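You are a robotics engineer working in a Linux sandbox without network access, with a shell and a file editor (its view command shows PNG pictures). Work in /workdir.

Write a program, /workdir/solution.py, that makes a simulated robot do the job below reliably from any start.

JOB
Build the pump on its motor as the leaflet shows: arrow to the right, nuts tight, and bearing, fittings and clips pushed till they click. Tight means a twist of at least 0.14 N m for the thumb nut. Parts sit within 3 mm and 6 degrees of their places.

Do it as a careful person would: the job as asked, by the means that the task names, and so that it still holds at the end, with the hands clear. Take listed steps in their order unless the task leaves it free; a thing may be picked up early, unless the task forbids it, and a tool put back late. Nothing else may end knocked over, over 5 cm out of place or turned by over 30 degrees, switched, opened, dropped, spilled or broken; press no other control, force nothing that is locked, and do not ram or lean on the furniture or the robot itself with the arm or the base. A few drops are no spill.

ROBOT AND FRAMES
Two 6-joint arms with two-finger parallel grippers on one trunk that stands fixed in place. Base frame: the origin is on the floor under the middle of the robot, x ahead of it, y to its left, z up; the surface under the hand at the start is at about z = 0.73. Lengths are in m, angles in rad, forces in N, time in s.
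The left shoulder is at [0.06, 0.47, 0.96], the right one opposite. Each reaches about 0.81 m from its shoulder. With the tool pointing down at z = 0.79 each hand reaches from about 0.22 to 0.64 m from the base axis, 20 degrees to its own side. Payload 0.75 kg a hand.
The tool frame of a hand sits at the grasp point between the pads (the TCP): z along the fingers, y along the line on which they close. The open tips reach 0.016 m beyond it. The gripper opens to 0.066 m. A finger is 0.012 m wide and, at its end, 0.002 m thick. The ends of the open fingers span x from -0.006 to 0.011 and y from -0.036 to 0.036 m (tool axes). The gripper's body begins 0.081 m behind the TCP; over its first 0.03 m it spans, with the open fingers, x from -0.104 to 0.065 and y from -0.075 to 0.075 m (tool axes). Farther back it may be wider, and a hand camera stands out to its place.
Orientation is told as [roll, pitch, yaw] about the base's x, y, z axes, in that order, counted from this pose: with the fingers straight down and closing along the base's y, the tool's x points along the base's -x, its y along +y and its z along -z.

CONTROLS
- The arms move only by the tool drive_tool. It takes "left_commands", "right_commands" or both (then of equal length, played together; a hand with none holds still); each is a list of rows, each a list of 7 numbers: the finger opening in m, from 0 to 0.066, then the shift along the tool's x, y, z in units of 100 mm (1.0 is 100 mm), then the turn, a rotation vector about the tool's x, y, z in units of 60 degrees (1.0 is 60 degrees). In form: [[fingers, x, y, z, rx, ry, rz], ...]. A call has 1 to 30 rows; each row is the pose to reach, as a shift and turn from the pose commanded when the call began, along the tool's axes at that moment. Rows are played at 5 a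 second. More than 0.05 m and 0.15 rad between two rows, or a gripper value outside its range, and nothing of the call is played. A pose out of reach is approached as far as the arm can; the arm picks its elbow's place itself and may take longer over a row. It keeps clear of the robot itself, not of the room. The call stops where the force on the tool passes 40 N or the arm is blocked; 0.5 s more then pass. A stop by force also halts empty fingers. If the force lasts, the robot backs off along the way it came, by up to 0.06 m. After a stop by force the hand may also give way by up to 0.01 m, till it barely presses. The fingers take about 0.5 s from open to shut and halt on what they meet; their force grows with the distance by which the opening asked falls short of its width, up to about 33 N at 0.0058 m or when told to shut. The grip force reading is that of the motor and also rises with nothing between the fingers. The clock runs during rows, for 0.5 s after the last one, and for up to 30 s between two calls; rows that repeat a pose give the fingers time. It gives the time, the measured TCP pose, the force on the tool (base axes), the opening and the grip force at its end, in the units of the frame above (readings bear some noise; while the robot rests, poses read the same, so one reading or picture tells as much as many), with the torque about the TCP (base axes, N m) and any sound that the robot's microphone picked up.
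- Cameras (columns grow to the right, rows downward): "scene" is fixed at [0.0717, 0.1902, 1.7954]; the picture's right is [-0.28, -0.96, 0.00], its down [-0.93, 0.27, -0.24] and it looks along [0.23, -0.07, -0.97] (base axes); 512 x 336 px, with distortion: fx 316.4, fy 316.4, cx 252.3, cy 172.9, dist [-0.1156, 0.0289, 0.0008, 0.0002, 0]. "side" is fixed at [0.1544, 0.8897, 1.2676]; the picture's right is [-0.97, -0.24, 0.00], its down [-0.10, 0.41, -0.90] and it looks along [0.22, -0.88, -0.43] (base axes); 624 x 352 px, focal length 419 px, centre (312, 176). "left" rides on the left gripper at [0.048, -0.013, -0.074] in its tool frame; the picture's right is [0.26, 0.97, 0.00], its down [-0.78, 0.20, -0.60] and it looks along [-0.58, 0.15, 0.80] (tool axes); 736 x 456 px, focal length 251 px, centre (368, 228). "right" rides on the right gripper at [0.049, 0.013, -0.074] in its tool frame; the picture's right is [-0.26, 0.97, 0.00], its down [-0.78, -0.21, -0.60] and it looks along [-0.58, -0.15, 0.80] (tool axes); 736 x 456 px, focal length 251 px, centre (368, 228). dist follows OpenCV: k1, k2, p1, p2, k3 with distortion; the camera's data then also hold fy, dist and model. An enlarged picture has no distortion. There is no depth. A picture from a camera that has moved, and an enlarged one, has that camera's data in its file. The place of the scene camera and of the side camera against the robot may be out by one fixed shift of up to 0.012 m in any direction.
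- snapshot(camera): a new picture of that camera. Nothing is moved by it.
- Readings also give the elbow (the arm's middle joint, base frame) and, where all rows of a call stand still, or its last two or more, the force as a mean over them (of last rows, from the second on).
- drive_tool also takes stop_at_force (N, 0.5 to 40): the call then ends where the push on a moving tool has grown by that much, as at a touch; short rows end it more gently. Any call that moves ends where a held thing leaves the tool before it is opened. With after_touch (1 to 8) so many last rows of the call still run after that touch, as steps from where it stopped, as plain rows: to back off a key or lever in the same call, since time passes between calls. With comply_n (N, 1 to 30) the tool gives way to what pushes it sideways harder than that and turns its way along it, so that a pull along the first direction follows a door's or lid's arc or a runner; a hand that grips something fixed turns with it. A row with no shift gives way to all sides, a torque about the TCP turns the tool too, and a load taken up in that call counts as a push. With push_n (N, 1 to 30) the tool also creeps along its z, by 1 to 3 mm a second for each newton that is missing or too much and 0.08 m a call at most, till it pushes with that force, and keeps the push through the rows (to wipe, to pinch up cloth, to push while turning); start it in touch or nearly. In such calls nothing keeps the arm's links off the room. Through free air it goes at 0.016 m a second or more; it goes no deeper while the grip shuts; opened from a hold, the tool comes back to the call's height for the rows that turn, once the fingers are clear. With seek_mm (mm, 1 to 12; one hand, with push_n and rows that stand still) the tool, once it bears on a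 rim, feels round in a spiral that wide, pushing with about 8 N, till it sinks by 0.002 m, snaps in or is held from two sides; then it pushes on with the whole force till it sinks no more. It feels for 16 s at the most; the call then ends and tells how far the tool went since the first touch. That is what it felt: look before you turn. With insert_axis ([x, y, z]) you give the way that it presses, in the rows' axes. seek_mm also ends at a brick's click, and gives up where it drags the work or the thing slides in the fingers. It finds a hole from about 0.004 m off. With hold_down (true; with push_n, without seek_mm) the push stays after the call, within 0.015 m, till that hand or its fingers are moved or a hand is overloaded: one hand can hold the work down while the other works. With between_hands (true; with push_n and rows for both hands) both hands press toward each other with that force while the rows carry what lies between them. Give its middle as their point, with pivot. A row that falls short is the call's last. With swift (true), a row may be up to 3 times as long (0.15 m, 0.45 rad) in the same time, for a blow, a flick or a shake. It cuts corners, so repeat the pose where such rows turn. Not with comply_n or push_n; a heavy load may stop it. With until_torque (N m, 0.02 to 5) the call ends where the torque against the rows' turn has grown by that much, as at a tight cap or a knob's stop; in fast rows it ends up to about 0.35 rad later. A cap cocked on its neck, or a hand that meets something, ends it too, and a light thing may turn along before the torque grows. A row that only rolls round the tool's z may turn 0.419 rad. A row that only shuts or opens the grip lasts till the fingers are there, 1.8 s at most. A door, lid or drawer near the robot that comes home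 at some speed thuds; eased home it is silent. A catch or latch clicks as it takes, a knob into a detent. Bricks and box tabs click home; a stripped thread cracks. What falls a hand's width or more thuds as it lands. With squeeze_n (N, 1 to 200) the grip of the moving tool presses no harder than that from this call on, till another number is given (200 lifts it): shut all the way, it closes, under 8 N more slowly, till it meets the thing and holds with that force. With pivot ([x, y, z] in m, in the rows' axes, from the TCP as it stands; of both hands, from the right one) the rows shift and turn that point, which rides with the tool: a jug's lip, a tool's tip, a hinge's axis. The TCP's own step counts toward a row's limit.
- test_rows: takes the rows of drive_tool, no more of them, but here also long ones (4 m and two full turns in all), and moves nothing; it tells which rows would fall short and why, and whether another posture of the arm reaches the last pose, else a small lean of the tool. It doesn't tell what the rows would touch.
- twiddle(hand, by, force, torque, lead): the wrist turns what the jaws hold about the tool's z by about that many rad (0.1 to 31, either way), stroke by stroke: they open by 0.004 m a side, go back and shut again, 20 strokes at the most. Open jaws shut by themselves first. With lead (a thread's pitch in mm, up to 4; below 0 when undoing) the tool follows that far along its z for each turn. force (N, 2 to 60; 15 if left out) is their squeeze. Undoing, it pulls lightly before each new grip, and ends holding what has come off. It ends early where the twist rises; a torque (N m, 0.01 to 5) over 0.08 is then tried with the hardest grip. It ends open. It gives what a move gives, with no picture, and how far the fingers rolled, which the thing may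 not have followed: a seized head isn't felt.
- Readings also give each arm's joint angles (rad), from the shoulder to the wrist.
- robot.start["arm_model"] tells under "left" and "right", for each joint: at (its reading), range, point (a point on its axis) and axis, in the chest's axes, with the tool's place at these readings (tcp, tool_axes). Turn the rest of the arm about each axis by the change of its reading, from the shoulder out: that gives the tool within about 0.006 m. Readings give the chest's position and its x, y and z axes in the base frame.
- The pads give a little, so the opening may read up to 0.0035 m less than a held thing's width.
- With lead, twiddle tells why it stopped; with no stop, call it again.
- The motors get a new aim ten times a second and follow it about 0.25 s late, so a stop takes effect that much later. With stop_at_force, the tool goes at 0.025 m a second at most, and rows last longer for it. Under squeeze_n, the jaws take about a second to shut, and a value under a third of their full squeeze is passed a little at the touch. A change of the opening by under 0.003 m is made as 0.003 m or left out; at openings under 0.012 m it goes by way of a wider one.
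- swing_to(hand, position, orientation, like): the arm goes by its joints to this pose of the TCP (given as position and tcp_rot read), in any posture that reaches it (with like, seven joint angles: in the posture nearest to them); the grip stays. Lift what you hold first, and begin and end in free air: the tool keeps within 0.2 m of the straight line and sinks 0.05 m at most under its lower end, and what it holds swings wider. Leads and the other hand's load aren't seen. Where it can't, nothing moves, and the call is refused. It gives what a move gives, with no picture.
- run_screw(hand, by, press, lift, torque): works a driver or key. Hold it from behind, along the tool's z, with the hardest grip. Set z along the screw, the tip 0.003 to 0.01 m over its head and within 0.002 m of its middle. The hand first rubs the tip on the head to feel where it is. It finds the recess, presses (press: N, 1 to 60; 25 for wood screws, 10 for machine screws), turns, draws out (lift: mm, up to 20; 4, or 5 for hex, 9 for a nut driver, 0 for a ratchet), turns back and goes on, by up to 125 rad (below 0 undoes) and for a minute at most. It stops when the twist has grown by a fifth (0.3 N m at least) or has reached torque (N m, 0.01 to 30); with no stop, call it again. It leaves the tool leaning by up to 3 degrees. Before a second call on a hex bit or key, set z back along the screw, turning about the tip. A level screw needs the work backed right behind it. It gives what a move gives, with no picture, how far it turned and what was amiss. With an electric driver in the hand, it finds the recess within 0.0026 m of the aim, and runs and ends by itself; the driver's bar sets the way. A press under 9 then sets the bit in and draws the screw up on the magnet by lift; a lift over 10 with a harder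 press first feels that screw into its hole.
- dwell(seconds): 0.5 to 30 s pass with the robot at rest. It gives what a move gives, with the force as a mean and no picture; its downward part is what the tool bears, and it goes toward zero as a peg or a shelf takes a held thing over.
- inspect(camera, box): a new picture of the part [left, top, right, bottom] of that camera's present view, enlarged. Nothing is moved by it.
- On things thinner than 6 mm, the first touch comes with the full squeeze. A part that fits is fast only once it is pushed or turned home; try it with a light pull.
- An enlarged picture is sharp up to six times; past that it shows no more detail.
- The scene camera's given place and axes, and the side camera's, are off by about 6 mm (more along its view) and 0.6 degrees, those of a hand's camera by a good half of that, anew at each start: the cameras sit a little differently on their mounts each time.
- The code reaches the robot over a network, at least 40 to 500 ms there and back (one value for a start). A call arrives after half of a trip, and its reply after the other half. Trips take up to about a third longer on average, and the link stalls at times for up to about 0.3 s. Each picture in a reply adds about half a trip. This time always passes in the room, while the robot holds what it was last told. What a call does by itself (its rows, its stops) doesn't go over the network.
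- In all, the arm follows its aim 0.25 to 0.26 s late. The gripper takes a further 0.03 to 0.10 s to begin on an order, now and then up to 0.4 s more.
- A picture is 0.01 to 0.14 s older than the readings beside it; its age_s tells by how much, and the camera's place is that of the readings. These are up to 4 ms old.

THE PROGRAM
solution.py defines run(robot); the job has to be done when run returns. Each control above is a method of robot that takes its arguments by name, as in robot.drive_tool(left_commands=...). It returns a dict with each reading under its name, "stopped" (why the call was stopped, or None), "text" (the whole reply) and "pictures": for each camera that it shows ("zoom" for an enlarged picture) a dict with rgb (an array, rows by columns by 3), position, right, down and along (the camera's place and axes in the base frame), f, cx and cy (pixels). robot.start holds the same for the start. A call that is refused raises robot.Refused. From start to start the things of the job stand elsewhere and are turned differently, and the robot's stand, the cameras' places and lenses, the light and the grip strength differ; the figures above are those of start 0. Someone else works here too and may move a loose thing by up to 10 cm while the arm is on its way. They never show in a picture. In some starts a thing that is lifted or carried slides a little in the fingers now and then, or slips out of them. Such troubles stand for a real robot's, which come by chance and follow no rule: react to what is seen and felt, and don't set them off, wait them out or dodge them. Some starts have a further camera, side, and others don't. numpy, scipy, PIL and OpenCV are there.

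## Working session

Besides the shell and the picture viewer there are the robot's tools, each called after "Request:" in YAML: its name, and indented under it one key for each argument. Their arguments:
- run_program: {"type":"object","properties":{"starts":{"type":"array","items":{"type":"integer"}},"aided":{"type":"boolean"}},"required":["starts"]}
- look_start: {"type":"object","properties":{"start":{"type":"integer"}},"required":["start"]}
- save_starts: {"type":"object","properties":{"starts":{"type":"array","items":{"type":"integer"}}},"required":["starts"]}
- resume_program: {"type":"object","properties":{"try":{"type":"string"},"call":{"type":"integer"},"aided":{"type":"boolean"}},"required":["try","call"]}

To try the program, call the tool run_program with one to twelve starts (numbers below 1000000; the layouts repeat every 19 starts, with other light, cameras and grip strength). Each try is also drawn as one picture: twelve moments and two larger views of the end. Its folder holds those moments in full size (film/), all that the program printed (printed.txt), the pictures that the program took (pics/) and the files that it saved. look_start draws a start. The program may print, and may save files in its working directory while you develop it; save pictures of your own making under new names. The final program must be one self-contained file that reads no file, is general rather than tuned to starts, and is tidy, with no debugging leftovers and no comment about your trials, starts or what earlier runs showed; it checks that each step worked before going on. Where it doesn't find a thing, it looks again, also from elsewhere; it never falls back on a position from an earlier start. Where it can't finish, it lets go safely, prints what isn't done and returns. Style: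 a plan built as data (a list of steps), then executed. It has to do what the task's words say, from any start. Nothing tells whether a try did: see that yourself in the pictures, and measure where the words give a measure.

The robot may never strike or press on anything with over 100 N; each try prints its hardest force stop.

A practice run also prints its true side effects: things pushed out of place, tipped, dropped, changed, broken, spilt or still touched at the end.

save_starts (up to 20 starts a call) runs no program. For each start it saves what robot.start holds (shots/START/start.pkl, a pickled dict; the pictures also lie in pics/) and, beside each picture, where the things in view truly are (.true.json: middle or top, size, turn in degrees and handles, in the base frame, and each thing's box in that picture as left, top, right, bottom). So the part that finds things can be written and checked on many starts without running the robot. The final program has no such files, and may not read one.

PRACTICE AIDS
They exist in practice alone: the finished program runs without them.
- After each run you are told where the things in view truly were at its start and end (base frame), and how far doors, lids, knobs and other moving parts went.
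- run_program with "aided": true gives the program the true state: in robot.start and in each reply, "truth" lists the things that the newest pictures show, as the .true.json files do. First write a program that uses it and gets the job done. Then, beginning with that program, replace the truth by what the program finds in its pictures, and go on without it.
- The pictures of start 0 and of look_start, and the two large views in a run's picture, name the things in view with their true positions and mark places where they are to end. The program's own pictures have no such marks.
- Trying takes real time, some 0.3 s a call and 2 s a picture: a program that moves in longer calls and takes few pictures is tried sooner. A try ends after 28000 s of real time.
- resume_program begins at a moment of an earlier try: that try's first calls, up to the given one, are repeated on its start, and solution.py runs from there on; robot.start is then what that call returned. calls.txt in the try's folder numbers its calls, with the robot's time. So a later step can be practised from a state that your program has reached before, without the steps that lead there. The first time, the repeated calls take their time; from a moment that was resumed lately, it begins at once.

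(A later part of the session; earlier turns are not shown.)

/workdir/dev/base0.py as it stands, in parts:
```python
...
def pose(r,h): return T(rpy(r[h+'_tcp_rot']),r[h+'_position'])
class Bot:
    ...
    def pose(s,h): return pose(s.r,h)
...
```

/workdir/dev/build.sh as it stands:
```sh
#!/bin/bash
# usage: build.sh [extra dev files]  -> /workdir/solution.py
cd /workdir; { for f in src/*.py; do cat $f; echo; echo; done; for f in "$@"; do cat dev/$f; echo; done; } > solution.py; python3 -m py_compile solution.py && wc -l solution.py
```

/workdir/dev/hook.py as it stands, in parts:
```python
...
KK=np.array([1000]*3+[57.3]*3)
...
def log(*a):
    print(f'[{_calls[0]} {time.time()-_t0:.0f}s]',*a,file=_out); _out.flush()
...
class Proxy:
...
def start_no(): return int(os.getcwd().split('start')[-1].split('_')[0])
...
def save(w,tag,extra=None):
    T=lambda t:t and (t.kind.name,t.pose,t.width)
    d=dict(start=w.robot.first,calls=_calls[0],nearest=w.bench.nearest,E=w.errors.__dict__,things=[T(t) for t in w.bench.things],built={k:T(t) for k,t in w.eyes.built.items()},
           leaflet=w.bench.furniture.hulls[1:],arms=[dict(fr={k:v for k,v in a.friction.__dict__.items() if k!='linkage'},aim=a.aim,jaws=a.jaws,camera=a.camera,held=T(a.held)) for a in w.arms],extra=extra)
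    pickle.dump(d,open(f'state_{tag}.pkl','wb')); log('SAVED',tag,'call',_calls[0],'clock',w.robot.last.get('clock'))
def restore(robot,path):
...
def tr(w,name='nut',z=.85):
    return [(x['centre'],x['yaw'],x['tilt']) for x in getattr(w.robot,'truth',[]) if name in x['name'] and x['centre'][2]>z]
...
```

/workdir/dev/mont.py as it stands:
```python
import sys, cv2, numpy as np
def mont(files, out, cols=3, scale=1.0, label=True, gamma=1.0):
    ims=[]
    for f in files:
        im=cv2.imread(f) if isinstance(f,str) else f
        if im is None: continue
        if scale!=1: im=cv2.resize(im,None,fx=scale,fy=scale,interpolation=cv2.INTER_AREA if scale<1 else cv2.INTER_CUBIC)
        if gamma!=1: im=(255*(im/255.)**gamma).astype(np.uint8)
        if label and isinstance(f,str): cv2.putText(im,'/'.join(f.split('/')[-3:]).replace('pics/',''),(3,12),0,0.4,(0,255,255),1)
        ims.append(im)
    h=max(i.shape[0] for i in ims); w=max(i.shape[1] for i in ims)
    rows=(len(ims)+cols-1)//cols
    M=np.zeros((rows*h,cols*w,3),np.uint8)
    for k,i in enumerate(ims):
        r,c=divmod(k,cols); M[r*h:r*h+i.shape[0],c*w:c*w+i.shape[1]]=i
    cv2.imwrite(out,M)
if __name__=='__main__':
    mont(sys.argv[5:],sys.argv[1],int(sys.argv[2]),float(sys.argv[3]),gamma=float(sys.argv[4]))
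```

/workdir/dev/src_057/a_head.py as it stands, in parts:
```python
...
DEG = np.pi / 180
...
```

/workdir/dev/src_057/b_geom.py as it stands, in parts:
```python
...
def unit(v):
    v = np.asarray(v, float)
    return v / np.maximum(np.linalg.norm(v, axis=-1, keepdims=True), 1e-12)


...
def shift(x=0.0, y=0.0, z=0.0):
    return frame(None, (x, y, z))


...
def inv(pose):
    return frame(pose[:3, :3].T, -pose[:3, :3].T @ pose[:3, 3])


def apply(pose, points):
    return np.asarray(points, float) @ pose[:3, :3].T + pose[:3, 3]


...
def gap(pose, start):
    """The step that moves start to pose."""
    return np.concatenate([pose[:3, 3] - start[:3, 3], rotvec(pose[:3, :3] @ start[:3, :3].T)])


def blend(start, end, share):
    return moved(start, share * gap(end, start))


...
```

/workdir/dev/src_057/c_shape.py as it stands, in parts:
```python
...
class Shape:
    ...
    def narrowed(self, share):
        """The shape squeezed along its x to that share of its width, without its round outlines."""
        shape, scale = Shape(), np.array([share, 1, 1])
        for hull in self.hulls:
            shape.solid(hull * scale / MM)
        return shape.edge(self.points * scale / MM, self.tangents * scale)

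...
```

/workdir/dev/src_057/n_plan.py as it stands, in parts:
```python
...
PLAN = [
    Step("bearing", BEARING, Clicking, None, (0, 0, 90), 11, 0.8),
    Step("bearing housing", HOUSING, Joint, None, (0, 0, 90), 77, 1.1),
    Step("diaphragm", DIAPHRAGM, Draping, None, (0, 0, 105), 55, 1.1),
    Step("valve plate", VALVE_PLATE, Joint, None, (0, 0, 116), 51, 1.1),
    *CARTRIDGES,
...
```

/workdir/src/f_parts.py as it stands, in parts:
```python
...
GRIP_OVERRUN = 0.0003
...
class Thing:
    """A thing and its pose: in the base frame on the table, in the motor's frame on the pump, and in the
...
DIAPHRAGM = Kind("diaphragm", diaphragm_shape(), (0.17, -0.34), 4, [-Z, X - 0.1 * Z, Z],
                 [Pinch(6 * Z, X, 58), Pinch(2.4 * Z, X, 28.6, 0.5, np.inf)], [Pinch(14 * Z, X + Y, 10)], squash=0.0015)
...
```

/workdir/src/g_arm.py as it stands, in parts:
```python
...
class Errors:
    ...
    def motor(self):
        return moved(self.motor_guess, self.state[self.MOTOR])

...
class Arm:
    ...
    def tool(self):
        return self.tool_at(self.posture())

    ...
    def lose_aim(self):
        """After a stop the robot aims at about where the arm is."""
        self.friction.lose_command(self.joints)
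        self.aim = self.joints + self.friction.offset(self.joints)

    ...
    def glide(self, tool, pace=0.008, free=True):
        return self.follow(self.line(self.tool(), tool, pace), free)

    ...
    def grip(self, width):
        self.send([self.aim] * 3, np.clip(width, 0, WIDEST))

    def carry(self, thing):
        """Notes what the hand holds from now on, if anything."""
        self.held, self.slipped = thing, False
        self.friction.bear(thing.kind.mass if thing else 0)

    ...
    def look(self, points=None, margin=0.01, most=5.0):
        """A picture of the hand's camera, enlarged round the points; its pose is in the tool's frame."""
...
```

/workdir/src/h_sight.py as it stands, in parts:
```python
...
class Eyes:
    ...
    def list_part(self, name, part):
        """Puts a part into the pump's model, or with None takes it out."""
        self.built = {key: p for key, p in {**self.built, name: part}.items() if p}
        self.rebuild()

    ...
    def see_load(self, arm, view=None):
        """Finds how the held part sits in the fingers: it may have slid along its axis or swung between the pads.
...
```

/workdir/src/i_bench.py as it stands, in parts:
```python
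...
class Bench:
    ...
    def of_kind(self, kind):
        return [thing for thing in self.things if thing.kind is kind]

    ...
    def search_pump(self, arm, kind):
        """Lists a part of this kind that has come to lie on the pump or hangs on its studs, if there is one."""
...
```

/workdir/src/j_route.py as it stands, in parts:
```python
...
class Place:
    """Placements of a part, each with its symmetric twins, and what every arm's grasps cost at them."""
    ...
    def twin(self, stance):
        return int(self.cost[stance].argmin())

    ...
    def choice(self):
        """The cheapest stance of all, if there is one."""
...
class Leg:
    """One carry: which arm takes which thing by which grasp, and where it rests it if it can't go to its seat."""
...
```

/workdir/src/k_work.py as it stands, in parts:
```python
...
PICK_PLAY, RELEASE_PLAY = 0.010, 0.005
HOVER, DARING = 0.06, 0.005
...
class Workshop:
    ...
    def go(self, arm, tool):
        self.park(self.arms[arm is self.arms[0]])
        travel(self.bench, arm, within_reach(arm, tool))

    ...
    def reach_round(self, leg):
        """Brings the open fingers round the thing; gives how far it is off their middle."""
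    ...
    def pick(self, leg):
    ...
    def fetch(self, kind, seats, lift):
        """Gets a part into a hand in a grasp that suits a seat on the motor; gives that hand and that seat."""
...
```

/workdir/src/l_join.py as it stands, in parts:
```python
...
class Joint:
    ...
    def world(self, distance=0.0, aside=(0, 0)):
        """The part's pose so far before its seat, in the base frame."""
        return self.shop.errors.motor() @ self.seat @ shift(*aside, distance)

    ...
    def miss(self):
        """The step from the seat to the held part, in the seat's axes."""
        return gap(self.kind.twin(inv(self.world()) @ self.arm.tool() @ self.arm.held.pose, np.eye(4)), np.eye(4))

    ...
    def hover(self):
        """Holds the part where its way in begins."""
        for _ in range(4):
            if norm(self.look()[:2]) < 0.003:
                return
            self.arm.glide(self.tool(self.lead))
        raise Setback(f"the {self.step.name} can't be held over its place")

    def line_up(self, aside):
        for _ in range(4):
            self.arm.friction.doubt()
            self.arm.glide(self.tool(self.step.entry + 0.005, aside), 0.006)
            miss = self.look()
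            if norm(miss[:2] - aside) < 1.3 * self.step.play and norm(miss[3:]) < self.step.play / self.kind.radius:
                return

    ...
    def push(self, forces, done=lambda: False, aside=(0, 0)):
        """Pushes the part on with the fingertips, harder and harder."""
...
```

Request:
resume_program:
  try: "067_start51"
  call: 198
  aided: true

```text
start 51: the program crashed; ended at 373 s after 23 calls; force stops 0; side effects: none; picture: runs/070_start51/film.png
truly, at the start (base frame, m): bearing housing middle [0.632, 0.327, 0.741], turned -45.0 degrees; pump diaphragm middle [0.279, 0.244, 0.735], turned -49.0 degrees; valve plate middle [0.273, 0.027, 0.736], turned -64.0 degrees; valve cartridge middle [0.275, 0.129, 0.739], turned 122.0 degrees; valve cartridge middle [0.512, 0.075, 0.739], turned -25.0 degrees; valve cartridge middle [0.29, 0.336, 0.739], turned 147.0 degrees; valve cartridge middle [0.516, -0.14, 0.739], turned 62.0 degrees; pump cover middle [0.503, -0.305, 0.745], turned 110.0 degrees; drive bearing middle [0.329, -0.082, 0.737], turned -29.0 degrees; thumb nut middle [0.241, -0.104, 0.737], turned 72.0 degrees; thumb nut middle [0.243, -0.166, 0.737], turned -151.0 degrees; thumb nut middle [0.361, -0.139, 0.737], turned -168.0 degrees; thumb nut middle [0.387, -0.224, 0.737], turned -130.0 degrees; port fitting middle [0.469, 0.383, 0.742], turned 104.0 degrees; port clip middle [0.514, -0.189, 0.737], turned 169.0 degrees; port fitting middle [0.31, -0.329, 0.742], turned 125.0 degrees
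truly, at the end (base frame, m): bearing housing middle [0.461, -0.051, 0.833], turned 180.0 degrees; pump diaphragm middle [0.466, -0.063, 0.872], turned 82.0 degrees; valve plate middle [0.273, 0.027, 0.736], turned -64.0 degrees; valve cartridge middle [0.275, 0.129, 0.739], turned 122.0 degrees; valve cartridge middle [0.512, 0.075, 0.739], turned -25.0 degrees; valve cartridge middle [0.29, 0.336, 0.739], turned 147.0 degrees; pump cover middle [0.503, -0.305, 0.745], turned 110.0 degrees; drive bearing middle [0.46, -0.05, 0.829], turned -61.0 degrees; thumb nut middle [0.241, -0.104, 0.737], turned 72.0 degrees; thumb nut middle [0.243, -0.166, 0.737], turned -151.0 degrees; thumb nut middle [0.361, -0.139, 0.737], turned -168.0 degrees; thumb nut middle [0.387, -0.224, 0.737], turned -130.0 degrees; port fitting middle [0.469, 0.383, 0.742], turned 104.0 degrees; port clip middle [0.514, -0.189, 0.737], turned 169.0 degrees; port fitting middle [0.31, -0.329, 0.742], turned 125.0 degrees; port clip middle [0.523, -0.413, 0.737], turned -10.0 degrees
Traceback (most recent call last):
  File "solution.py", line 2617, in run
    j.line_up(np.zeros(2)); log('  probe')
    ~~~~~~~~~^^^^^^^^^^^^^
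  File "solution.py", line 2135, in line_up
    miss = self.look()
  File "solution.py", line 2070, in look
    raise Setback(f"the {self.step.name} can't be made out in the fingers")
<run_path>.Setback: the diaphragm can't be made out in the fingers
```

```bash
cd /workdir; grep "SQUASH\|probe\|   J\|SETB\|ROBOT\|LEG\|grip\|SAVED" runs/070_start51/out.txt | sed 's/  */ /g' | cut -c1-130
```

```text
[198 0s] LEG diaphragm left 38 True 2.13 [279.39 245.06 734.92] 0.0
[210 16s] grip 0.0564
[215 32s] J [ 9.6 5.1 71.7 0.1 -0.3 0.2] F [-2. 3. -0.] [([0.455, -0.04, 0.914], 90.0, 0)]
[217 35s] J [-0.4 1.1 62.7 0.5 -0.6 -0.3] F [ 2. -3. -0.] [([0.459, -0.05, 0.905], 90.0, 1)]
[217 35s] SAVED hover call 217 clock None
[219 38s] SQUASH 0.0045 0.0547 0.1
```

```bash
cd /workdir; tail -12 runs/070_start51/out.txt | cut -c1-200; cd runs/070_start51/fits; ls | tail -8; python3 /workdir/dev/mont.py /workdir/dev/m.png 3 0.66 1 $(ls *load* | tail -5)
```

```text
[212 19s] load 8 s=0.82 z=0.5 n=736 [ 6.41 -0.03 20.59]
[212 19s]    held [-0.09  0.91 -0.27 -0.25 -0.02 -0.13] [ 0.36 -0.03 -0.17  0.18 -0.05  0.04]
[215 32s] load 9 s=0.83 z=0.4 n=577 [ 6.42 -0.01 20.75]
[215 32s] sight 10 s=0.62 z=0.7 n=451 [458.95 -49.41 732.03]
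[215 32s]    J [ 9.6  5.1 71.7  0.1 -0.3  0.2] F [-2.  3. -0.] [([0.455, -0.04, 0.914], 90.0, 0)]
[217 35s] load 11 s=0.81 z=0.4 n=616 [ 6.43 -0.02 20.75]
[217 35s] sight 12 s=0.62 z=0.6 n=445 [459.15 -49.43 732.49]
[217 35s]    J [-0.4  1.1 62.7  0.5 -0.6 -0.3] F [ 2. -3. -0.] [([0.459, -0.05, 0.905], 90.0, 1)]
[217 35s] SAVED hover call 217 clock None
[219 38s] SQUASH 0.0045 0.0547 0.1
[221 40s] load 13 s=0.12 z=3.1 n=591 [ 4.4  -1.04 19.21]
[221 40s] load 14 s=0.28 z=3.1 n=175 [ 4.46  1.28 16.9 ]
0007_sight.jpg
0008_load.jpg
0009_load.jpg
0010_sight.jpg
0011_load.jpg
0012_sight.jpg
0013_load.jpg
0014_load.jpg
```

View /workdir/dev/m.png

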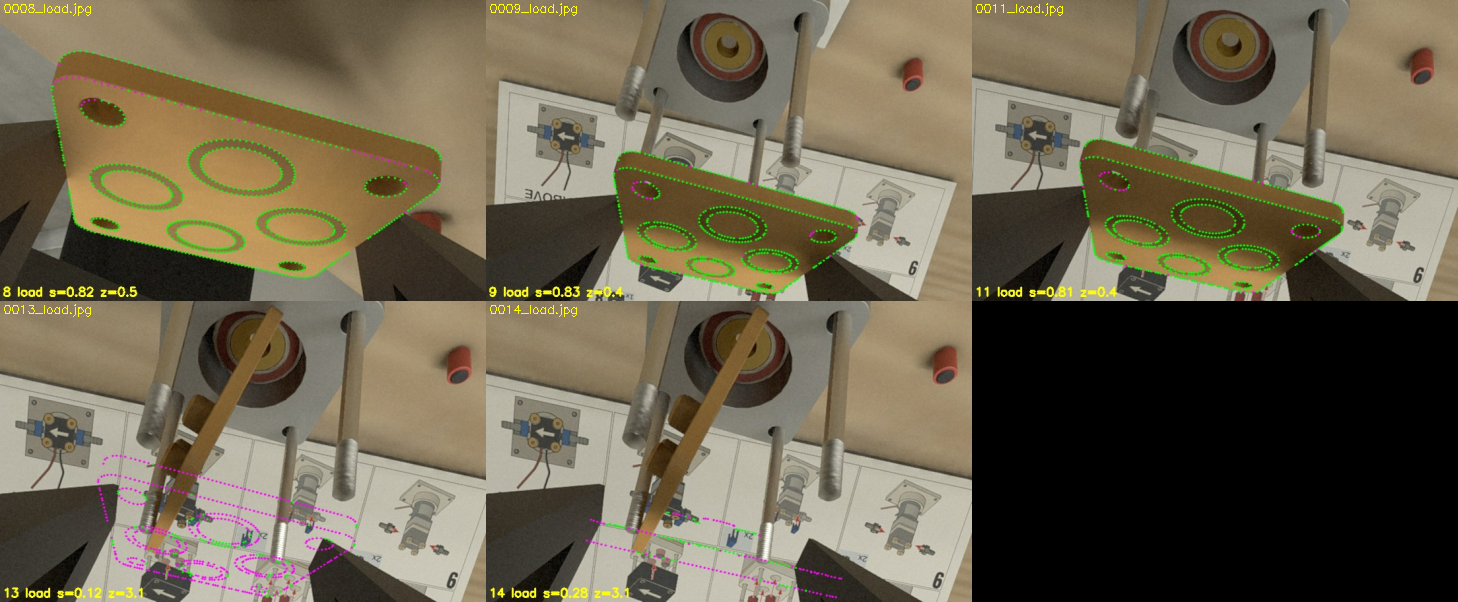

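```bash
cd /workdir; grep -H "SAVED bearing_housing" runs/057_start4[1456]/out.txt; cat > dev/x_t.py <<'E'
def run(robot):
    w,_=restore(Proxy(robot),f'/workdir/runs/057_start{start_no()}/state_bearing_housing.pkl')
    s=0.0045
    DIAPHRAGM.squash=s; DIAPHRAGM.gripped=DIAPHRAGM.shape.narrowed(1-(s+GRIP_OVERRUN)/.058)
    j=PLAN[2].joint(w,PLAN[2]); j.fetch(); a=j.arm; w.go(a,j.tool(j.lead)); j.hover(); save(w,'hover')
    log('SQUASH',s,a.opening,w.robot.last[a.side+'_finger_force'])
    try:
      for k in range(6):
        j.line_up(np.zeros(2)); log('  probe')
        for d in (.005,.008):
            a.glide(j.tool(j.step.entry-d),.003,free=False); m=j.look()
            if m[2]<j.step.entry-.004: break
      j.line_up(np.zeros(2))
    except Setback as e: log('SETBACK',e)
E
dev/build.sh hook.py x_a.py x_t.py
```

```text
runs/057_start41/out.txt:[182 306s] SAVED bearing_housing call 182 clock None
runs/057_start44/out.txt:[215 349s] SAVED bearing_housing call 215 clock None
runs/057_start45/out.txt:[195 342s] SAVED bearing_housing call 195 clock None
runs/057_start46/out.txt:[180 284s] SAVED bearing_housing call 180 clock None
2624 solution.py
```

Request:
resume_program:
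  try: "057_start41"
  call: 182
  aided: true

```text
start 41: the program crashed; ended at 319 s after 19 calls; force stops 0; side effects: none; picture: runs/071_start41/film.png
truly, at the start (base frame, m): bearing housing middle [0.276, 0.059, 0.741], turned -29.0 degrees; pump diaphragm middle [0.246, 0.406, 0.735], turned 89.0 degrees; valve plate middle [0.252, 0.193, 0.736], turned 110.0 degrees; valve cartridge middle [0.328, 0.303, 0.736], turned -1.0 degrees; valve cartridge middle [0.575, 0.226, 0.739], turned 130.0 degrees; valve cartridge middle [0.454, 0.161, 0.739], turned -148.0 degrees; valve cartridge middle [0.579, 0.324, 0.739], turned 105.0 degrees; pump cover middle [0.401, -0.389, 0.745], turned 2.0 degrees; drive bearing middle [0.365, 0.119, 0.737], turned -46.0 degrees; thumb nut middle [0.274, -0.086, 0.737], turned 96.0 degrees; thumb nut middle [0.281, -0.135, 0.737], turned -159.0 degrees; thumb nut middle [0.439, -0.119, 0.737], turned 174.0 degrees; thumb nut middle [0.491, -0.264, 0.737], turned -3.0 degrees; port fitting middle [0.315, 0.363, 0.742], turned 71.0 degrees; port clip middle [0.499, -0.183, 0.737], turned -5.0 degrees; port fitting middle [0.37, -0.232, 0.742], turned 82.0 degrees
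truly, at the end (base frame, m): bearing housing middle [0.41, 0.0, 0.833], turned 0.0 degrees; pump diaphragm middle [0.246, 0.407, 0.735], turned 89.0 degrees; valve plate middle [0.252, 0.193, 0.736], turned 110.0 degrees; valve cartridge middle [0.328, 0.303, 0.736], turned -1.0 degrees; valve cartridge middle [0.575, 0.226, 0.739], turned 130.0 degrees; valve cartridge middle [0.454, 0.161, 0.739], turned -148.0 degrees; valve cartridge middle [0.579, 0.324, 0.739], turned 105.0 degrees; pump cover middle [0.401, -0.389, 0.745], turned 2.0 degrees; drive bearing middle [0.41, 0.0, 0.829], turned 78.0 degrees; thumb nut middle [0.274, -0.086, 0.737], turned 96.0 degrees; thumb nut middle [0.281, -0.135, 0.737], turned -159.0 degrees; thumb nut middle [0.439, -0.119, 0.737], turned 174.0 degrees; port fitting middle [0.315, 0.363, 0.742], turned 71.0 degrees; port clip middle [0.499, -0.183, 0.737], turned -5.0 degrees; port fitting middle [0.37, -0.232, 0.742], turned 82.0 degrees; port clip middle [0.481, -0.32, 0.737], turned 19.0 degrees
Traceback (most recent call last):
  File "solution.py", line 2614, in run
    j=PLAN[2].joint(w,PLAN[2]); j.fetch(); a=j.arm; w.go(a,j.tool(j.lead)); j.hover(); save(w,'hover')
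                                ~~~~~~~^^
  File "solution.py", line 2119, in fetch
    self.arm, pose = self.shop.fetch(self.kind, self.places @ shift(z=self.short), self.world()[:3, 2] * self.lead)
                     ~~~~~~~~~~~~~~~^^^^^^^^^^^^^^^^^^^^^^^^^^^^^^^^^^^^^^^^^^^^^^^^^^^^^^^^^^^^^^^^^^^^^^^^^^^^^^^
  File "solution.py", line 1973, in fetch
    self.pick(leg)
    ~~~~~~~~~^^^^^
  File "solution.py", line 1932, in pick
    raise Setback(f"the {kind.name} can't be made out in the fingers")
<run_path>.Setback: the diaphragm can't be made out in the fingers
```

```bash
cd /workdir; grep "SQUASH\|probe\|   J\|SETB\|ROBOT\|LEG\|grip\|SAVED\|held" runs/071_start41/out.txt | sed 's/  */ /g' | cut -c1-130; grep "load" runs/071_start41/out.txt | head -5
```

```text
[182 84s] LEG diaphragm left -15 True 1.49 [245.42 409.56 736.44] 0.0
[199 102s] ROBOT drive_tool stopped in row 1 (left hand): the held thing left the tool; the commanded pose is now the measured one
[199 102s] STOP stopped in row 1 (left hand): the held thing left the tool; the commanded pose is now the measured one [0.26 0.32 
[199 102s] grip 0.0515
[201 105s] load 11 s=0.12 z=2.7 n=686 [-1.15 -1.29 21.77]
[201 105s] load 12 s=0.28 z=4.4 n=699 [-0.96 -2.45 24.44]
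```

```bash
cd /workdir; grep -v "patch\|scan" runs/071_start41/out.txt | tail -12 | cut -c1-220; cd runs/071_start41/fits; python3 /workdir/dev/mont.py /workdir/dev/m.png 2 0.66 1 $(ls | tail -4); cd /workdir; grep -h "grip 0.05" runs/05[157]*/out.txt | awk '{print $NF}' | sort | uniq -c | tr '\n' ' '; grep -l "squeeze_n" dev/*.py runs/0[0-3]*/solution.py 2>/dev/null | head -20 | tr '\n' ' '
```

```text
[192 96s] sight 7 s=0.96 z=0.8 n=657 [243.94 409.46 730.08]
[194 98s] sight 8 s=0.96 z=0.5 n=707 [244.75 409.37 729.72]
[194 98s]    miss [-6.07 -0.46 23.76]
[196 100s] sight 9 s=0.95 z=0.7 n=705 [243.85 409.18 729.97]
[196 100s]    miss [1.86 0.26 0.43]
[198 101s] sight 10 s=0.96 z=0.5 n=703 [244.66 409.12 729.67]
[198 101s]    miss [-0.26 -0.12  0.14]
[199 102s]    ROBOT drive_tool stopped in row 1 (left hand): the held thing left the tool; the commanded pose is now the measured one []
[199 102s]    STOP stopped in row 1 (left hand): the held thing left the tool; the commanded pose is now the measured one [0.26 0.32 2.48 0.12 0.59 0.16] [0.26 0.3  2.47 0.12 0.6  0.15]
[199 102s]    grip 0.0515
[201 105s] load 11 s=0.12 z=2.7 n=686 [-1.15 -1.29 21.77]
[201 105s] load 12 s=0.28 z=4.4 n=699 [-0.96 -2.45 24.44]
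      1 0.0551       1 0.0552       7 0.0563       9 0.0564       4 0.0565       5 0.0568       3 0.0569       5 0.057       7 0.0571      13 0.0572      19 0.0573      10 0.0574       3 0.0575       3 0.0576       2 0.6       1 0.7       1 0.8       1 0.9       1 1.0       1 1.3       2 1.4       1 1.6       1 1.8       1 30.5       1 30.7       2 31.7       1 31.8       2 31.9       2 32.2       1 32.4       2 32.5       2 32.7       3 32.8       4 32.9       5 33.0       4 33.1       2 33.2       3 33.3       2 33.4 runs/015_start0/solution.py runs/016_start0/solution.py runs/017_start0/solution.py runs/018_start0/solution.py runs/019_start0/solution.py runs/020_start0/solution.py runs/020_start1/solution.py runs/021_start0/solution.py runs/022_start0/solution.py runs/023_start0/solution.py 
```

View /workdir/dev/m.png

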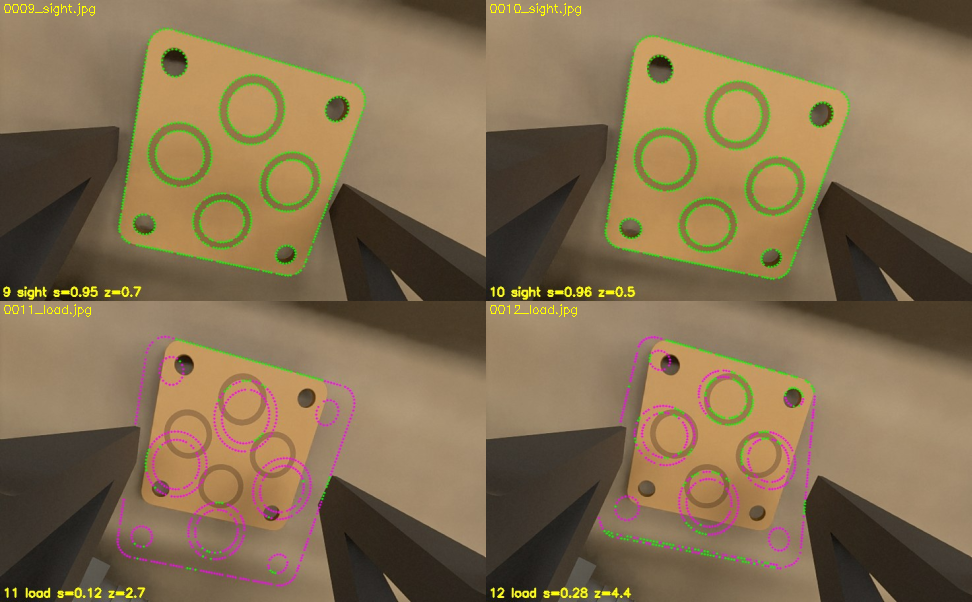

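```bash
cd /workdir; cat > dev/x_t.py <<'E'
def run(robot):
    w,_=restore(Proxy(robot),'/workdir/runs/067_start51/state_bearing_housing.pkl')
    for a in w.arms: a.lose_aim()
    w.bench.things=[t for t in w.bench.things if t.kind is not DIAPHRAGM]
    w.search_pump(DIAPHRAGM); save(w,'cocked')
    j=PLAN[2].joint(w,PLAN[2])
    for forces in ((4,6,8),(10,12,14),(16,20,24)):
        t=w.bench.of_kind(DIAPHRAGM)[0]; pose=DIAPHRAGM.twin(inv(w.errors.motor())@t.pose,j.place); miss=gap(pose,j.place); rise=pose[2,:2]
        log('COCKED',miss*KK,rise,tr(w,'diaph',.8))
        if miss[2]<.03: break
        w.bench.things.remove(t); w.eyes.list_part('diaphragm',Thing(DIAPHRAGM,pose))
        j.push(forces,done=lambda:log('   truth',tr(w,'diaph',.8),j.arm.force),aside=0.016*unit(rise))
        w.eyes.list_part('diaphragm',None); w.search_pump(DIAPHRAGM)
E
dev/build.sh hook.py x_a.py x_t.py
```

```text
2623 solution.py
```

Request:
resume_program:
  try: "066_start51"
  call: 333
  aided: true

```text
start 51: the program ran to its end; ended at 650 s after 63 calls; force stops 0; side effects: none; picture: runs/072_start51/film.png
truly, at the start (base frame, m): bearing housing middle [0.632, 0.327, 0.741], turned -45.0 degrees; pump diaphragm middle [0.279, 0.244, 0.735], turned -49.0 degrees; valve plate middle [0.273, 0.027, 0.736], turned -64.0 degrees; valve cartridge middle [0.275, 0.129, 0.739], turned 122.0 degrees; valve cartridge middle [0.512, 0.075, 0.739], turned -25.0 degrees; valve cartridge middle [0.29, 0.336, 0.739], turned 147.0 degrees; valve cartridge middle [0.516, -0.14, 0.739], turned 62.0 degrees; pump cover middle [0.503, -0.305, 0.745], turned 110.0 degrees; drive bearing middle [0.329, -0.082, 0.737], turned -29.0 degrees; thumb nut middle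 [0.241, -0.104, 0.737], turned 72.0 degrees; thumb nut middle [0.243, -0.166, 0.737], turned -151.0 degrees; thumb nut middle [0.361, -0.139, 0.737], turned -168.0 degrees; thumb nut middle [0.387, -0.224, 0.737], turned -130.0 degrees; port fitting middle [0.469, 0.383, 0.742], turned 104.0 degrees; port clip middle [0.514, -0.189, 0.737], turned 169.0 degrees; port fitting middle [0.31, -0.329, 0.742], turned 125.0 degrees
truly, at the end (base frame, m): bearing housing middle [0.461, -0.05, 0.833], turned 180.0 degrees; pump diaphragm middle [0.46, -0.05, 0.888], turned 0.0 degrees; valve plate middle [0.273, 0.027, 0.736], turned -64.0 degrees; valve cartridge middle [0.275, 0.129, 0.739], turned 122.0 degrees; valve cartridge middle [0.512, 0.075, 0.739], turned -25.0 degrees; valve cartridge middle [0.29, 0.336, 0.739], turned 147.0 degrees; pump cover middle [0.503, -0.305, 0.745], turned 110.0 degrees; drive bearing middle [0.46, -0.05, 0.829], turned -59.0 degrees; thumb nut middle [0.241, -0.104, 0.737], turned 72.0 degrees; thumb nut middle [0.243, -0.166, 0.737], turned -151.0 degrees; thumb nut middle [0.361, -0.139, 0.737], turned -168.0 degrees; thumb nut middle [0.387, -0.224, 0.737], turned -130.0 degrees; port fitting middle [0.469, 0.383, 0.742], turned 104.0 degrees; port clip middle [0.514, -0.189, 0.737], turned 169.0 degrees; port fitting middle [0.31, -0.329, 0.742], turned 125.0 degrees; port clip middle [0.523, -0.413, 0.737], turned -10.0 degrees
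```

```bash
cd /workdir; grep -v "patch\|scan\|sight" runs/072_start51/out.txt | sed 's/  */ /g' | cut -c1-160
```

```text
[200 229s] perch 2 s=0.87 z=0.6 n=494 [458.99 -50.78 884.06]
[200 229s] SAVED cocked call 200 clock None
[200 229s] COCKED [ -0.24 -1.57 46.4 -20.38 -0.09 -0.02] [ 0. -0.35] [([0.46, -0.05, 0.888], 0.0, 20)]
[200 229s] PUSH left 14.999999999999998 0.01
[205 234s] tip [1.89 0.6 1.91]
[207 236s] tip [ 0.19 1.96 -0.36]
[209 237s] tip [0.31 0.27 2.17]
[213 242s] truth [([0.46, -0.05, 0.888], 0.0, 20)] [-1.3 1.6 2.3]
[214 243s] pushed 4 [ 0.47 2.22 -3.87]
[215 246s] truth [([0.46, -0.05, 0.888], 0.0, 21)] [-0.1 1.3 7.9]
[216 247s] pushed 6 [ 0.57 2.08 -4.37]
[217 250s] truth [([0.46, -0.05, 0.888], 0.0, 21)] [-2.9 4.3 11.6]
[218 251s] pushed 8 [ 1.05 2.02 -4.26]
[223 256s] perch 12 s=0.86 z=0.6 n=373 [459.45 -51.07 883.64]
[223 256s] COCKED [ 0.15 -1.82 45.94 -20.73 -0.04 -0.24] [ 0. -0.35] [([0.46, -0.05, 0.888], 0.0, 20)]
[223 256s] PUSH left 14.999999999999998 0.01
[228 260s] tip [2.52 1.59 0.36]
[230 262s] tip [-0.97 0.41 2.17]
[234 268s] truth [([0.46, -0.05, 0.888], 0.0, 21)] [-0.8 1.7 5.8]
[235 268s] pushed 10 [ 1.83 -1.07 -3.81]
[236 272s] truth [([0.46, -0.05, 0.888], 0.0, 21)] [ 1.6 -1.1 10.6]
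[237 273s] pushed 12 [ 1.91 -0.89 -4.06]
[238 276s] truth [([0.46, -0.05, 0.888], 0.0, 21)] [ 0.3 1. 11.9]
[239 277s] pushed 14 [ 1.85 -0.82 -4.22]
[244 281s] perch 21 s=0.83 z=0.6 n=353 [459.44 -51.3 883.43]
[244 281s] COCKED [ 0.12 -2. 45.68 -21.02 -0.24 -0.21] [ 0. -0.36] [([0.46, -0.05, 0.888], 0.0, 21)]
[244 281s] PUSH left 14.999999999999998 0.01
[249 287s] tip [ 1.05 -0.49 2.88]
[253 292s] truth [([0.46, -0.05, 0.888], 0.0, 21)] [-0.6 1.2 9.9]
[254 293s] pushed 16 [-1. 4.73 -3.67]
[255 297s] truth [([0.46, -0.05, 0.888], 0.0, 21)] [-4.2 5.3 11. ]
[256 297s] pushed 20 [-0.66 5.23 -4.01]
[261 302s] perch 28 s=0.83 z=0.6 n=361 [459.51 -51.12 883.57]
```

```bash
cd /workdir; cat > dev/x_t.py <<'E'
def run(robot):
    w,_=restore(Proxy(robot),'/workdir/runs/067_start51/state_bearing_housing.pkl')
    for a in w.arms: a.lose_aim()
    w.bench.things=[t for t in w.bench.things if t.kind is not DIAPHRAGM]
    w.search_pump(DIAPHRAGM); save(w,'cocked')
    j=PLAN[2].joint(w,PLAN[2]); t=w.bench.of_kind(DIAPHRAGM)[0]
    P=Place(w.bench,w.arms,DIAPHRAGM,[t.pose],HOVER*Z,PICK_PLAY,[t],[g for g in DIAPHRAGM.grasps if g.width>.05])
    P.cost+=10*(np.abs(P.tools[...,2,1])<.2); P.best=P.cost.min(axis=3)
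    arm,g,pose=P.choice(); leg=Leg(arm,g,pose,t); log('LEG',arm.side,g.lean/DEG,P.best.min(),leg.pick[2])
    aside=w.reach_round(leg); hold=DIAPHRAGM.twin(inv(arm.tool())@t.pose,g.pose)
    arm.grip(.0565); log('grip',arm.opening,tr(w,'diaph',.8)); arm.carry(Thing(DIAPHRAGM,shift(y=-aside)@hold,.058))
    level=DIAPHRAGM.twin(j.world(j.step.entry+.003),t.pose)@inv(arm.held.pose); start=arm.tool()
    for share in (.33,.66,1):
        arm.glide(blend(start,level,share),.003,free=False); v=arm.look(apply(t.pose,DIAPHRAGM.vertices)); log(share,tr(w,'diaph',.8),arm.force,arm.opening)
        try: w.eyes.see_load(arm,v)
        except Setback as e: log(e)
E
dev/build.sh hook.py x_a.py x_t.py
```

```text
2626 solution.py
```

Request:
resume_program:
  try: "066_start51"
  call: 333
  aided: true

```text
start 51: the program ran to its end; ended at 555 s after 18 calls; force stops 0; side effects: quad diaphragm is still touched; picture: runs/073_start51/film.png
truly, at the start (base frame, m): bearing housing middle [0.632, 0.327, 0.741], turned -45.0 degrees; pump diaphragm middle [0.279, 0.244, 0.735], turned -49.0 degrees; valve plate middle [0.273, 0.027, 0.736], turned -64.0 degrees; valve cartridge middle [0.275, 0.129, 0.739], turned 122.0 degrees; valve cartridge middle [0.512, 0.075, 0.739], turned -25.0 degrees; valve cartridge middle [0.29, 0.336, 0.739], turned 147.0 degrees; valve cartridge middle [0.516, -0.14, 0.739], turned 62.0 degrees; pump cover middle [0.503, -0.305, 0.745], turned 110.0 degrees; drive bearing middle [0.329, -0.082, 0.737], turned -29.0 degrees; thumb nut middle [0.241, -0.104, 0.737], turned 72.0 degrees; thumb nut middle [0.243, -0.166, 0.737], turned -151.0 degrees; thumb nut middle [0.361, -0.139, 0.737], turned -168.0 degrees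; thumb nut middle [0.387, -0.224, 0.737], turned -130.0 degrees; port fitting middle [0.469, 0.383, 0.742], turned 104.0 degrees; port clip middle [0.514, -0.189, 0.737], turned 169.0 degrees; port fitting middle [0.31, -0.329, 0.742], turned 125.0 degrees
truly, at the end (base frame, m): bearing housing middle [0.461, -0.05, 0.833], turned 180.0 degrees; pump diaphragm middle [0.46, -0.05, 0.89], turned 0.0 degrees; valve plate middle [0.273, 0.027, 0.736], turned -64.0 degrees; valve cartridge middle [0.275, 0.129, 0.739], turned 122.0 degrees; valve cartridge middle [0.512, 0.075, 0.739], turned -25.0 degrees; valve cartridge middle [0.29, 0.336, 0.739], turned 147.0 degrees; valve cartridge middle [0.516, -0.14, 0.739], turned 62.0 degrees; pump cover middle [0.503, -0.305, 0.745], turned 110.0 degrees; drive bearing middle [0.46, -0.05, 0.829], turned -59.0 degrees; thumb nut middle [0.241, -0.104, 0.737], turned 72.0 degrees; thumb nut middle [0.243, -0.166, 0.737], turned -151.0 degrees; thumb nut middle [0.361, -0.139, 0.737], turned -168.0 degrees; thumb nut middle [0.387, -0.224, 0.737], turned -130.0 degrees; port fitting middle [0.469, 0.383, 0.742], turned 104.0 degrees; port clip middle [0.514, -0.189, 0.737], turned 169.0 degrees; port fitting middle [0.31, -0.329, 0.742], turned 125.0 degrees
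```

```bash
cd /workdir; grep -v "patch\|scan\|sight\|\[('" runs/073_start51/out.txt | sed 's/  */ /g' | cut -c1-160; cd runs/073_start51/fits; python3 /workdir/dev/mont.py /workdir/dev/m.png 3 0.6 1 $(ls | tail -6)
```

```text
[200 3s] perch 2 s=0.85 z=0.8 n=493 [458.96 -50.82 883.89]
[200 3s] SAVED cocked call 200 clock None
[200 3s] LEG left 29.999999999999996 0.20871310576255286 [-0.47 -0.35 -0.81 0.9 ]
[206 9s] miss [12.85 9.76 17.78]
[208 10s] miss [-1.27 0.22 -0.57]
[209 11s] grip 0.0576 [([0.46, -0.05, 0.888], 0.0, 20)]
[212 20s] 0.33 [([0.459, -0.05, 0.89], 0.0, 22)] [ 1.6 -9.4 2.4] 0.065
[212 20s] load 7 s=0.08 z=1.7 n=675 [ 2.94 -0.56 19.97]
[212 20s] load 8 s=0.13 z=3.5 n=611 [ 1.19 3.45 13.41]
[213 23s] ROBOT drive_tool stopped in row 14 (left hand): the arm was blocked; the commanded pose is now the measured one []
[213 23s] STOP stopped in row 14 (left hand): the arm was blocked; the commanded pose is now the measured one [0.87 0.72 1.11 0.18 0.69 0.46] [ 0.85 0.73 1.06 0
[214 24s] 0.66 [([0.459, -0.05, 0.89], 0.0, 22)] [-0.9 -0.2 -0.2] 0.066
[214 24s] load 9 s=0.10 z=1.3 n=677 [ 3.62 0.06 20.97]
[214 24s] load 10 s=0.17 z=2.0 n=721 [ 2.06 0.72 19.14]
[215 27s] ROBOT drive_tool stopped in row 13 (left hand): the arm was blocked; the commanded pose is now the measured one []
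[215 27s] STOP stopped in row 13 (left hand): the arm was blocked; the commanded pose is now the measured one [0.84 0.73 1.09 0.28 0.73 0.36] [ 0.82 0.75 1.01 0
[216 27s] 1 [([0.46, -0.05, 0.89], 0.0, 22)] [-1.1 -0.5 -0.3] 0.066
[216 27s] load 11 s=0.10 z=1.6 n=672 [ 3.25 0.57 20.33]
[216 28s] load 12 s=0.16 z=2.5 n=716 [ 1.81 1. 20.18]
```

View /workdir/dev/m.png

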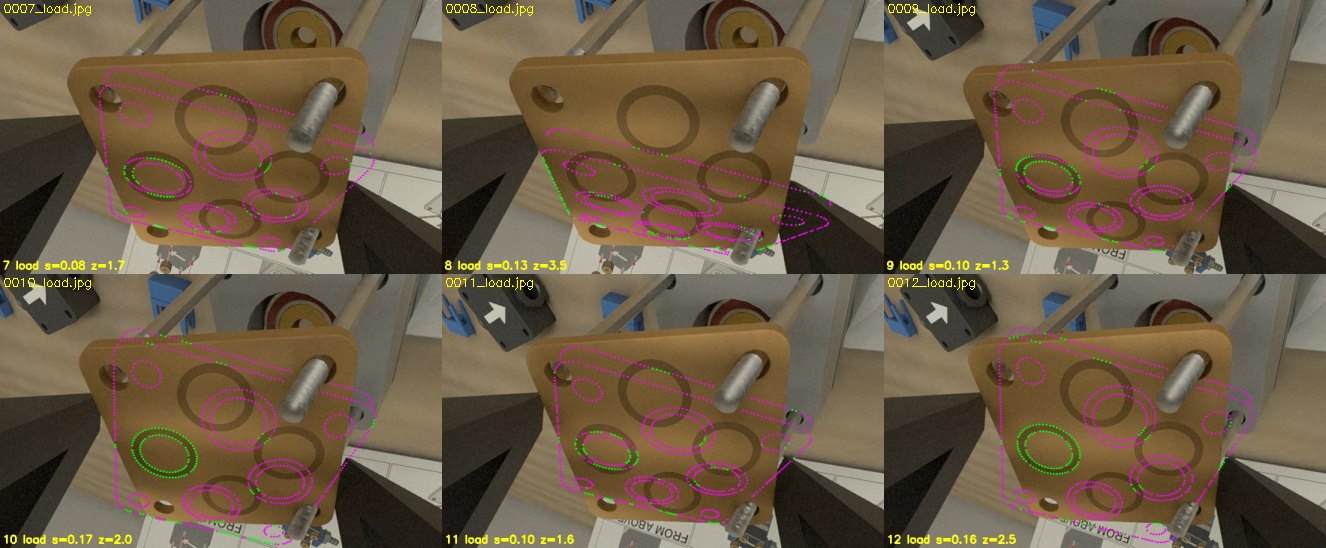

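```bash
cd /workdir; ls; ls dev; wc -l src/*; cat dev/x_t.py
```

```text
__pycache__
dev
pics
runs
shots
solution.py
src
start0
__pycache__
base0.py
build.sh
cal0.pkl
cal3.pkl
cart.pkl
clicks.py
e1.py
e2.py
e3.py
e4.py
ed.py
env.py
final.py
final_057.py
final_066.py
finger.pkl
hook.py
last_dev.py
m.png
m2.png
mont.py
motors.pkl
o.sh
o1.txt
o2.txt
show.sh
side.pkl
src_051
src_057
sum.sh
t1.py
t10.py
t11.py
t12.py
t13.py
t14.py
t15.py
t16.py
t17.py
t18.py
t19.py
t2.py
t20.py
t21.py
t22.py
t23.py
t24.py
t25.py
t26.py
t26b.py
t26c.py
t27.py
t28.py
t3.py
t30.py
t31.py
t32.py
t33.py
t34.py
t35.py
t36.py
t37.py
t38.py
t39.py
t4.py
t40.py
t41.py
t42.py
t43.py
t44.py
t45.py
t46.py
t47.py
t48.py
t49.py
t5.py
t50.py
t51.py
t52.py
t53.py
t54.py
t55.py
t56.py
t57.py
t58.py
t59.py
t6.py
t60.py
t61.py
t62.py
t63.py
t64.py
t65.py
t7.py
t8.py
t9.py
t90.py
t91.py
t92.py
t93.py
t94.py
t95.py
t96.py
x_a.py
x_f.py
x_full.py
x_pick.py
x_s.py
x_survey.py
x_t.py
    34 src/a_head.py
    92 src/b_geom.py
   154 src/c_shape.py
   192 src/d_view.py
   128 src/e_models.py
    64 src/f_kin.py
   165 src/f_parts.py
   282 src/g_arm.py
   154 src/h_sight.py
   263 src/i_bench.py
   218 src/j_route.py
   251 src/k_work.py
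   300 src/l_join.py
   123 src/m_screw.py
    40 src/n_plan.py
  2460 total
def run(robot):
    w,_=restore(Proxy(robot),'/workdir/runs/067_start51/state_bearing_housing.pkl')
    for a in w.arms: a.lose_aim()
    w.bench.things=[t for t in w.bench.things if t.kind is not DIAPHRAGM]
    w.search_pump(DIAPHRAGM); save(w,'cocked')
    j=PLAN[2].joint(w,PLAN[2]); t=w.bench.of_kind(DIAPHRAGM)[0]
    P=Place(w.bench,w.arms,DIAPHRAGM,[t.pose],HOVER*Z,PICK_PLAY,[t],[g for g in DIAPHRAGM.grasps if g.width>.05])
    P.cost+=10*(np.abs(P.tools[...,2,1])<.2); P.best=P.cost.min(axis=3)
    arm,g,pose=P.choice(); leg=Leg(arm,g,pose,t); log('LEG',arm.side,g.lean/DEG,P.best.min(),leg.pick[2])
    aside=w.reach_round(leg); hold=DIAPHRAGM.twin(inv(arm.tool())@t.pose,g.pose)
    arm.grip(.0565); log('grip',arm.opening,tr(w,'diaph',.8)); arm.carry(Thing(DIAPHRAGM,shift(y=-aside)@hold,.058))
    level=DIAPHRAGM.twin(j.world(j.step.entry+.003),t.pose)@inv(arm.held.pose); start=arm.tool()
    for share in (.33,.66,1):
        arm.glide(blend(start,level,share),.003,free=False); v=arm.look(apply(t.pose,DIAPHRAGM.vertices)); log(share,tr(w,'diaph',.8),arm.force,arm.opening)
        try: w.eyes.see_load(arm,v)
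        except Setback as e: log(e)
```

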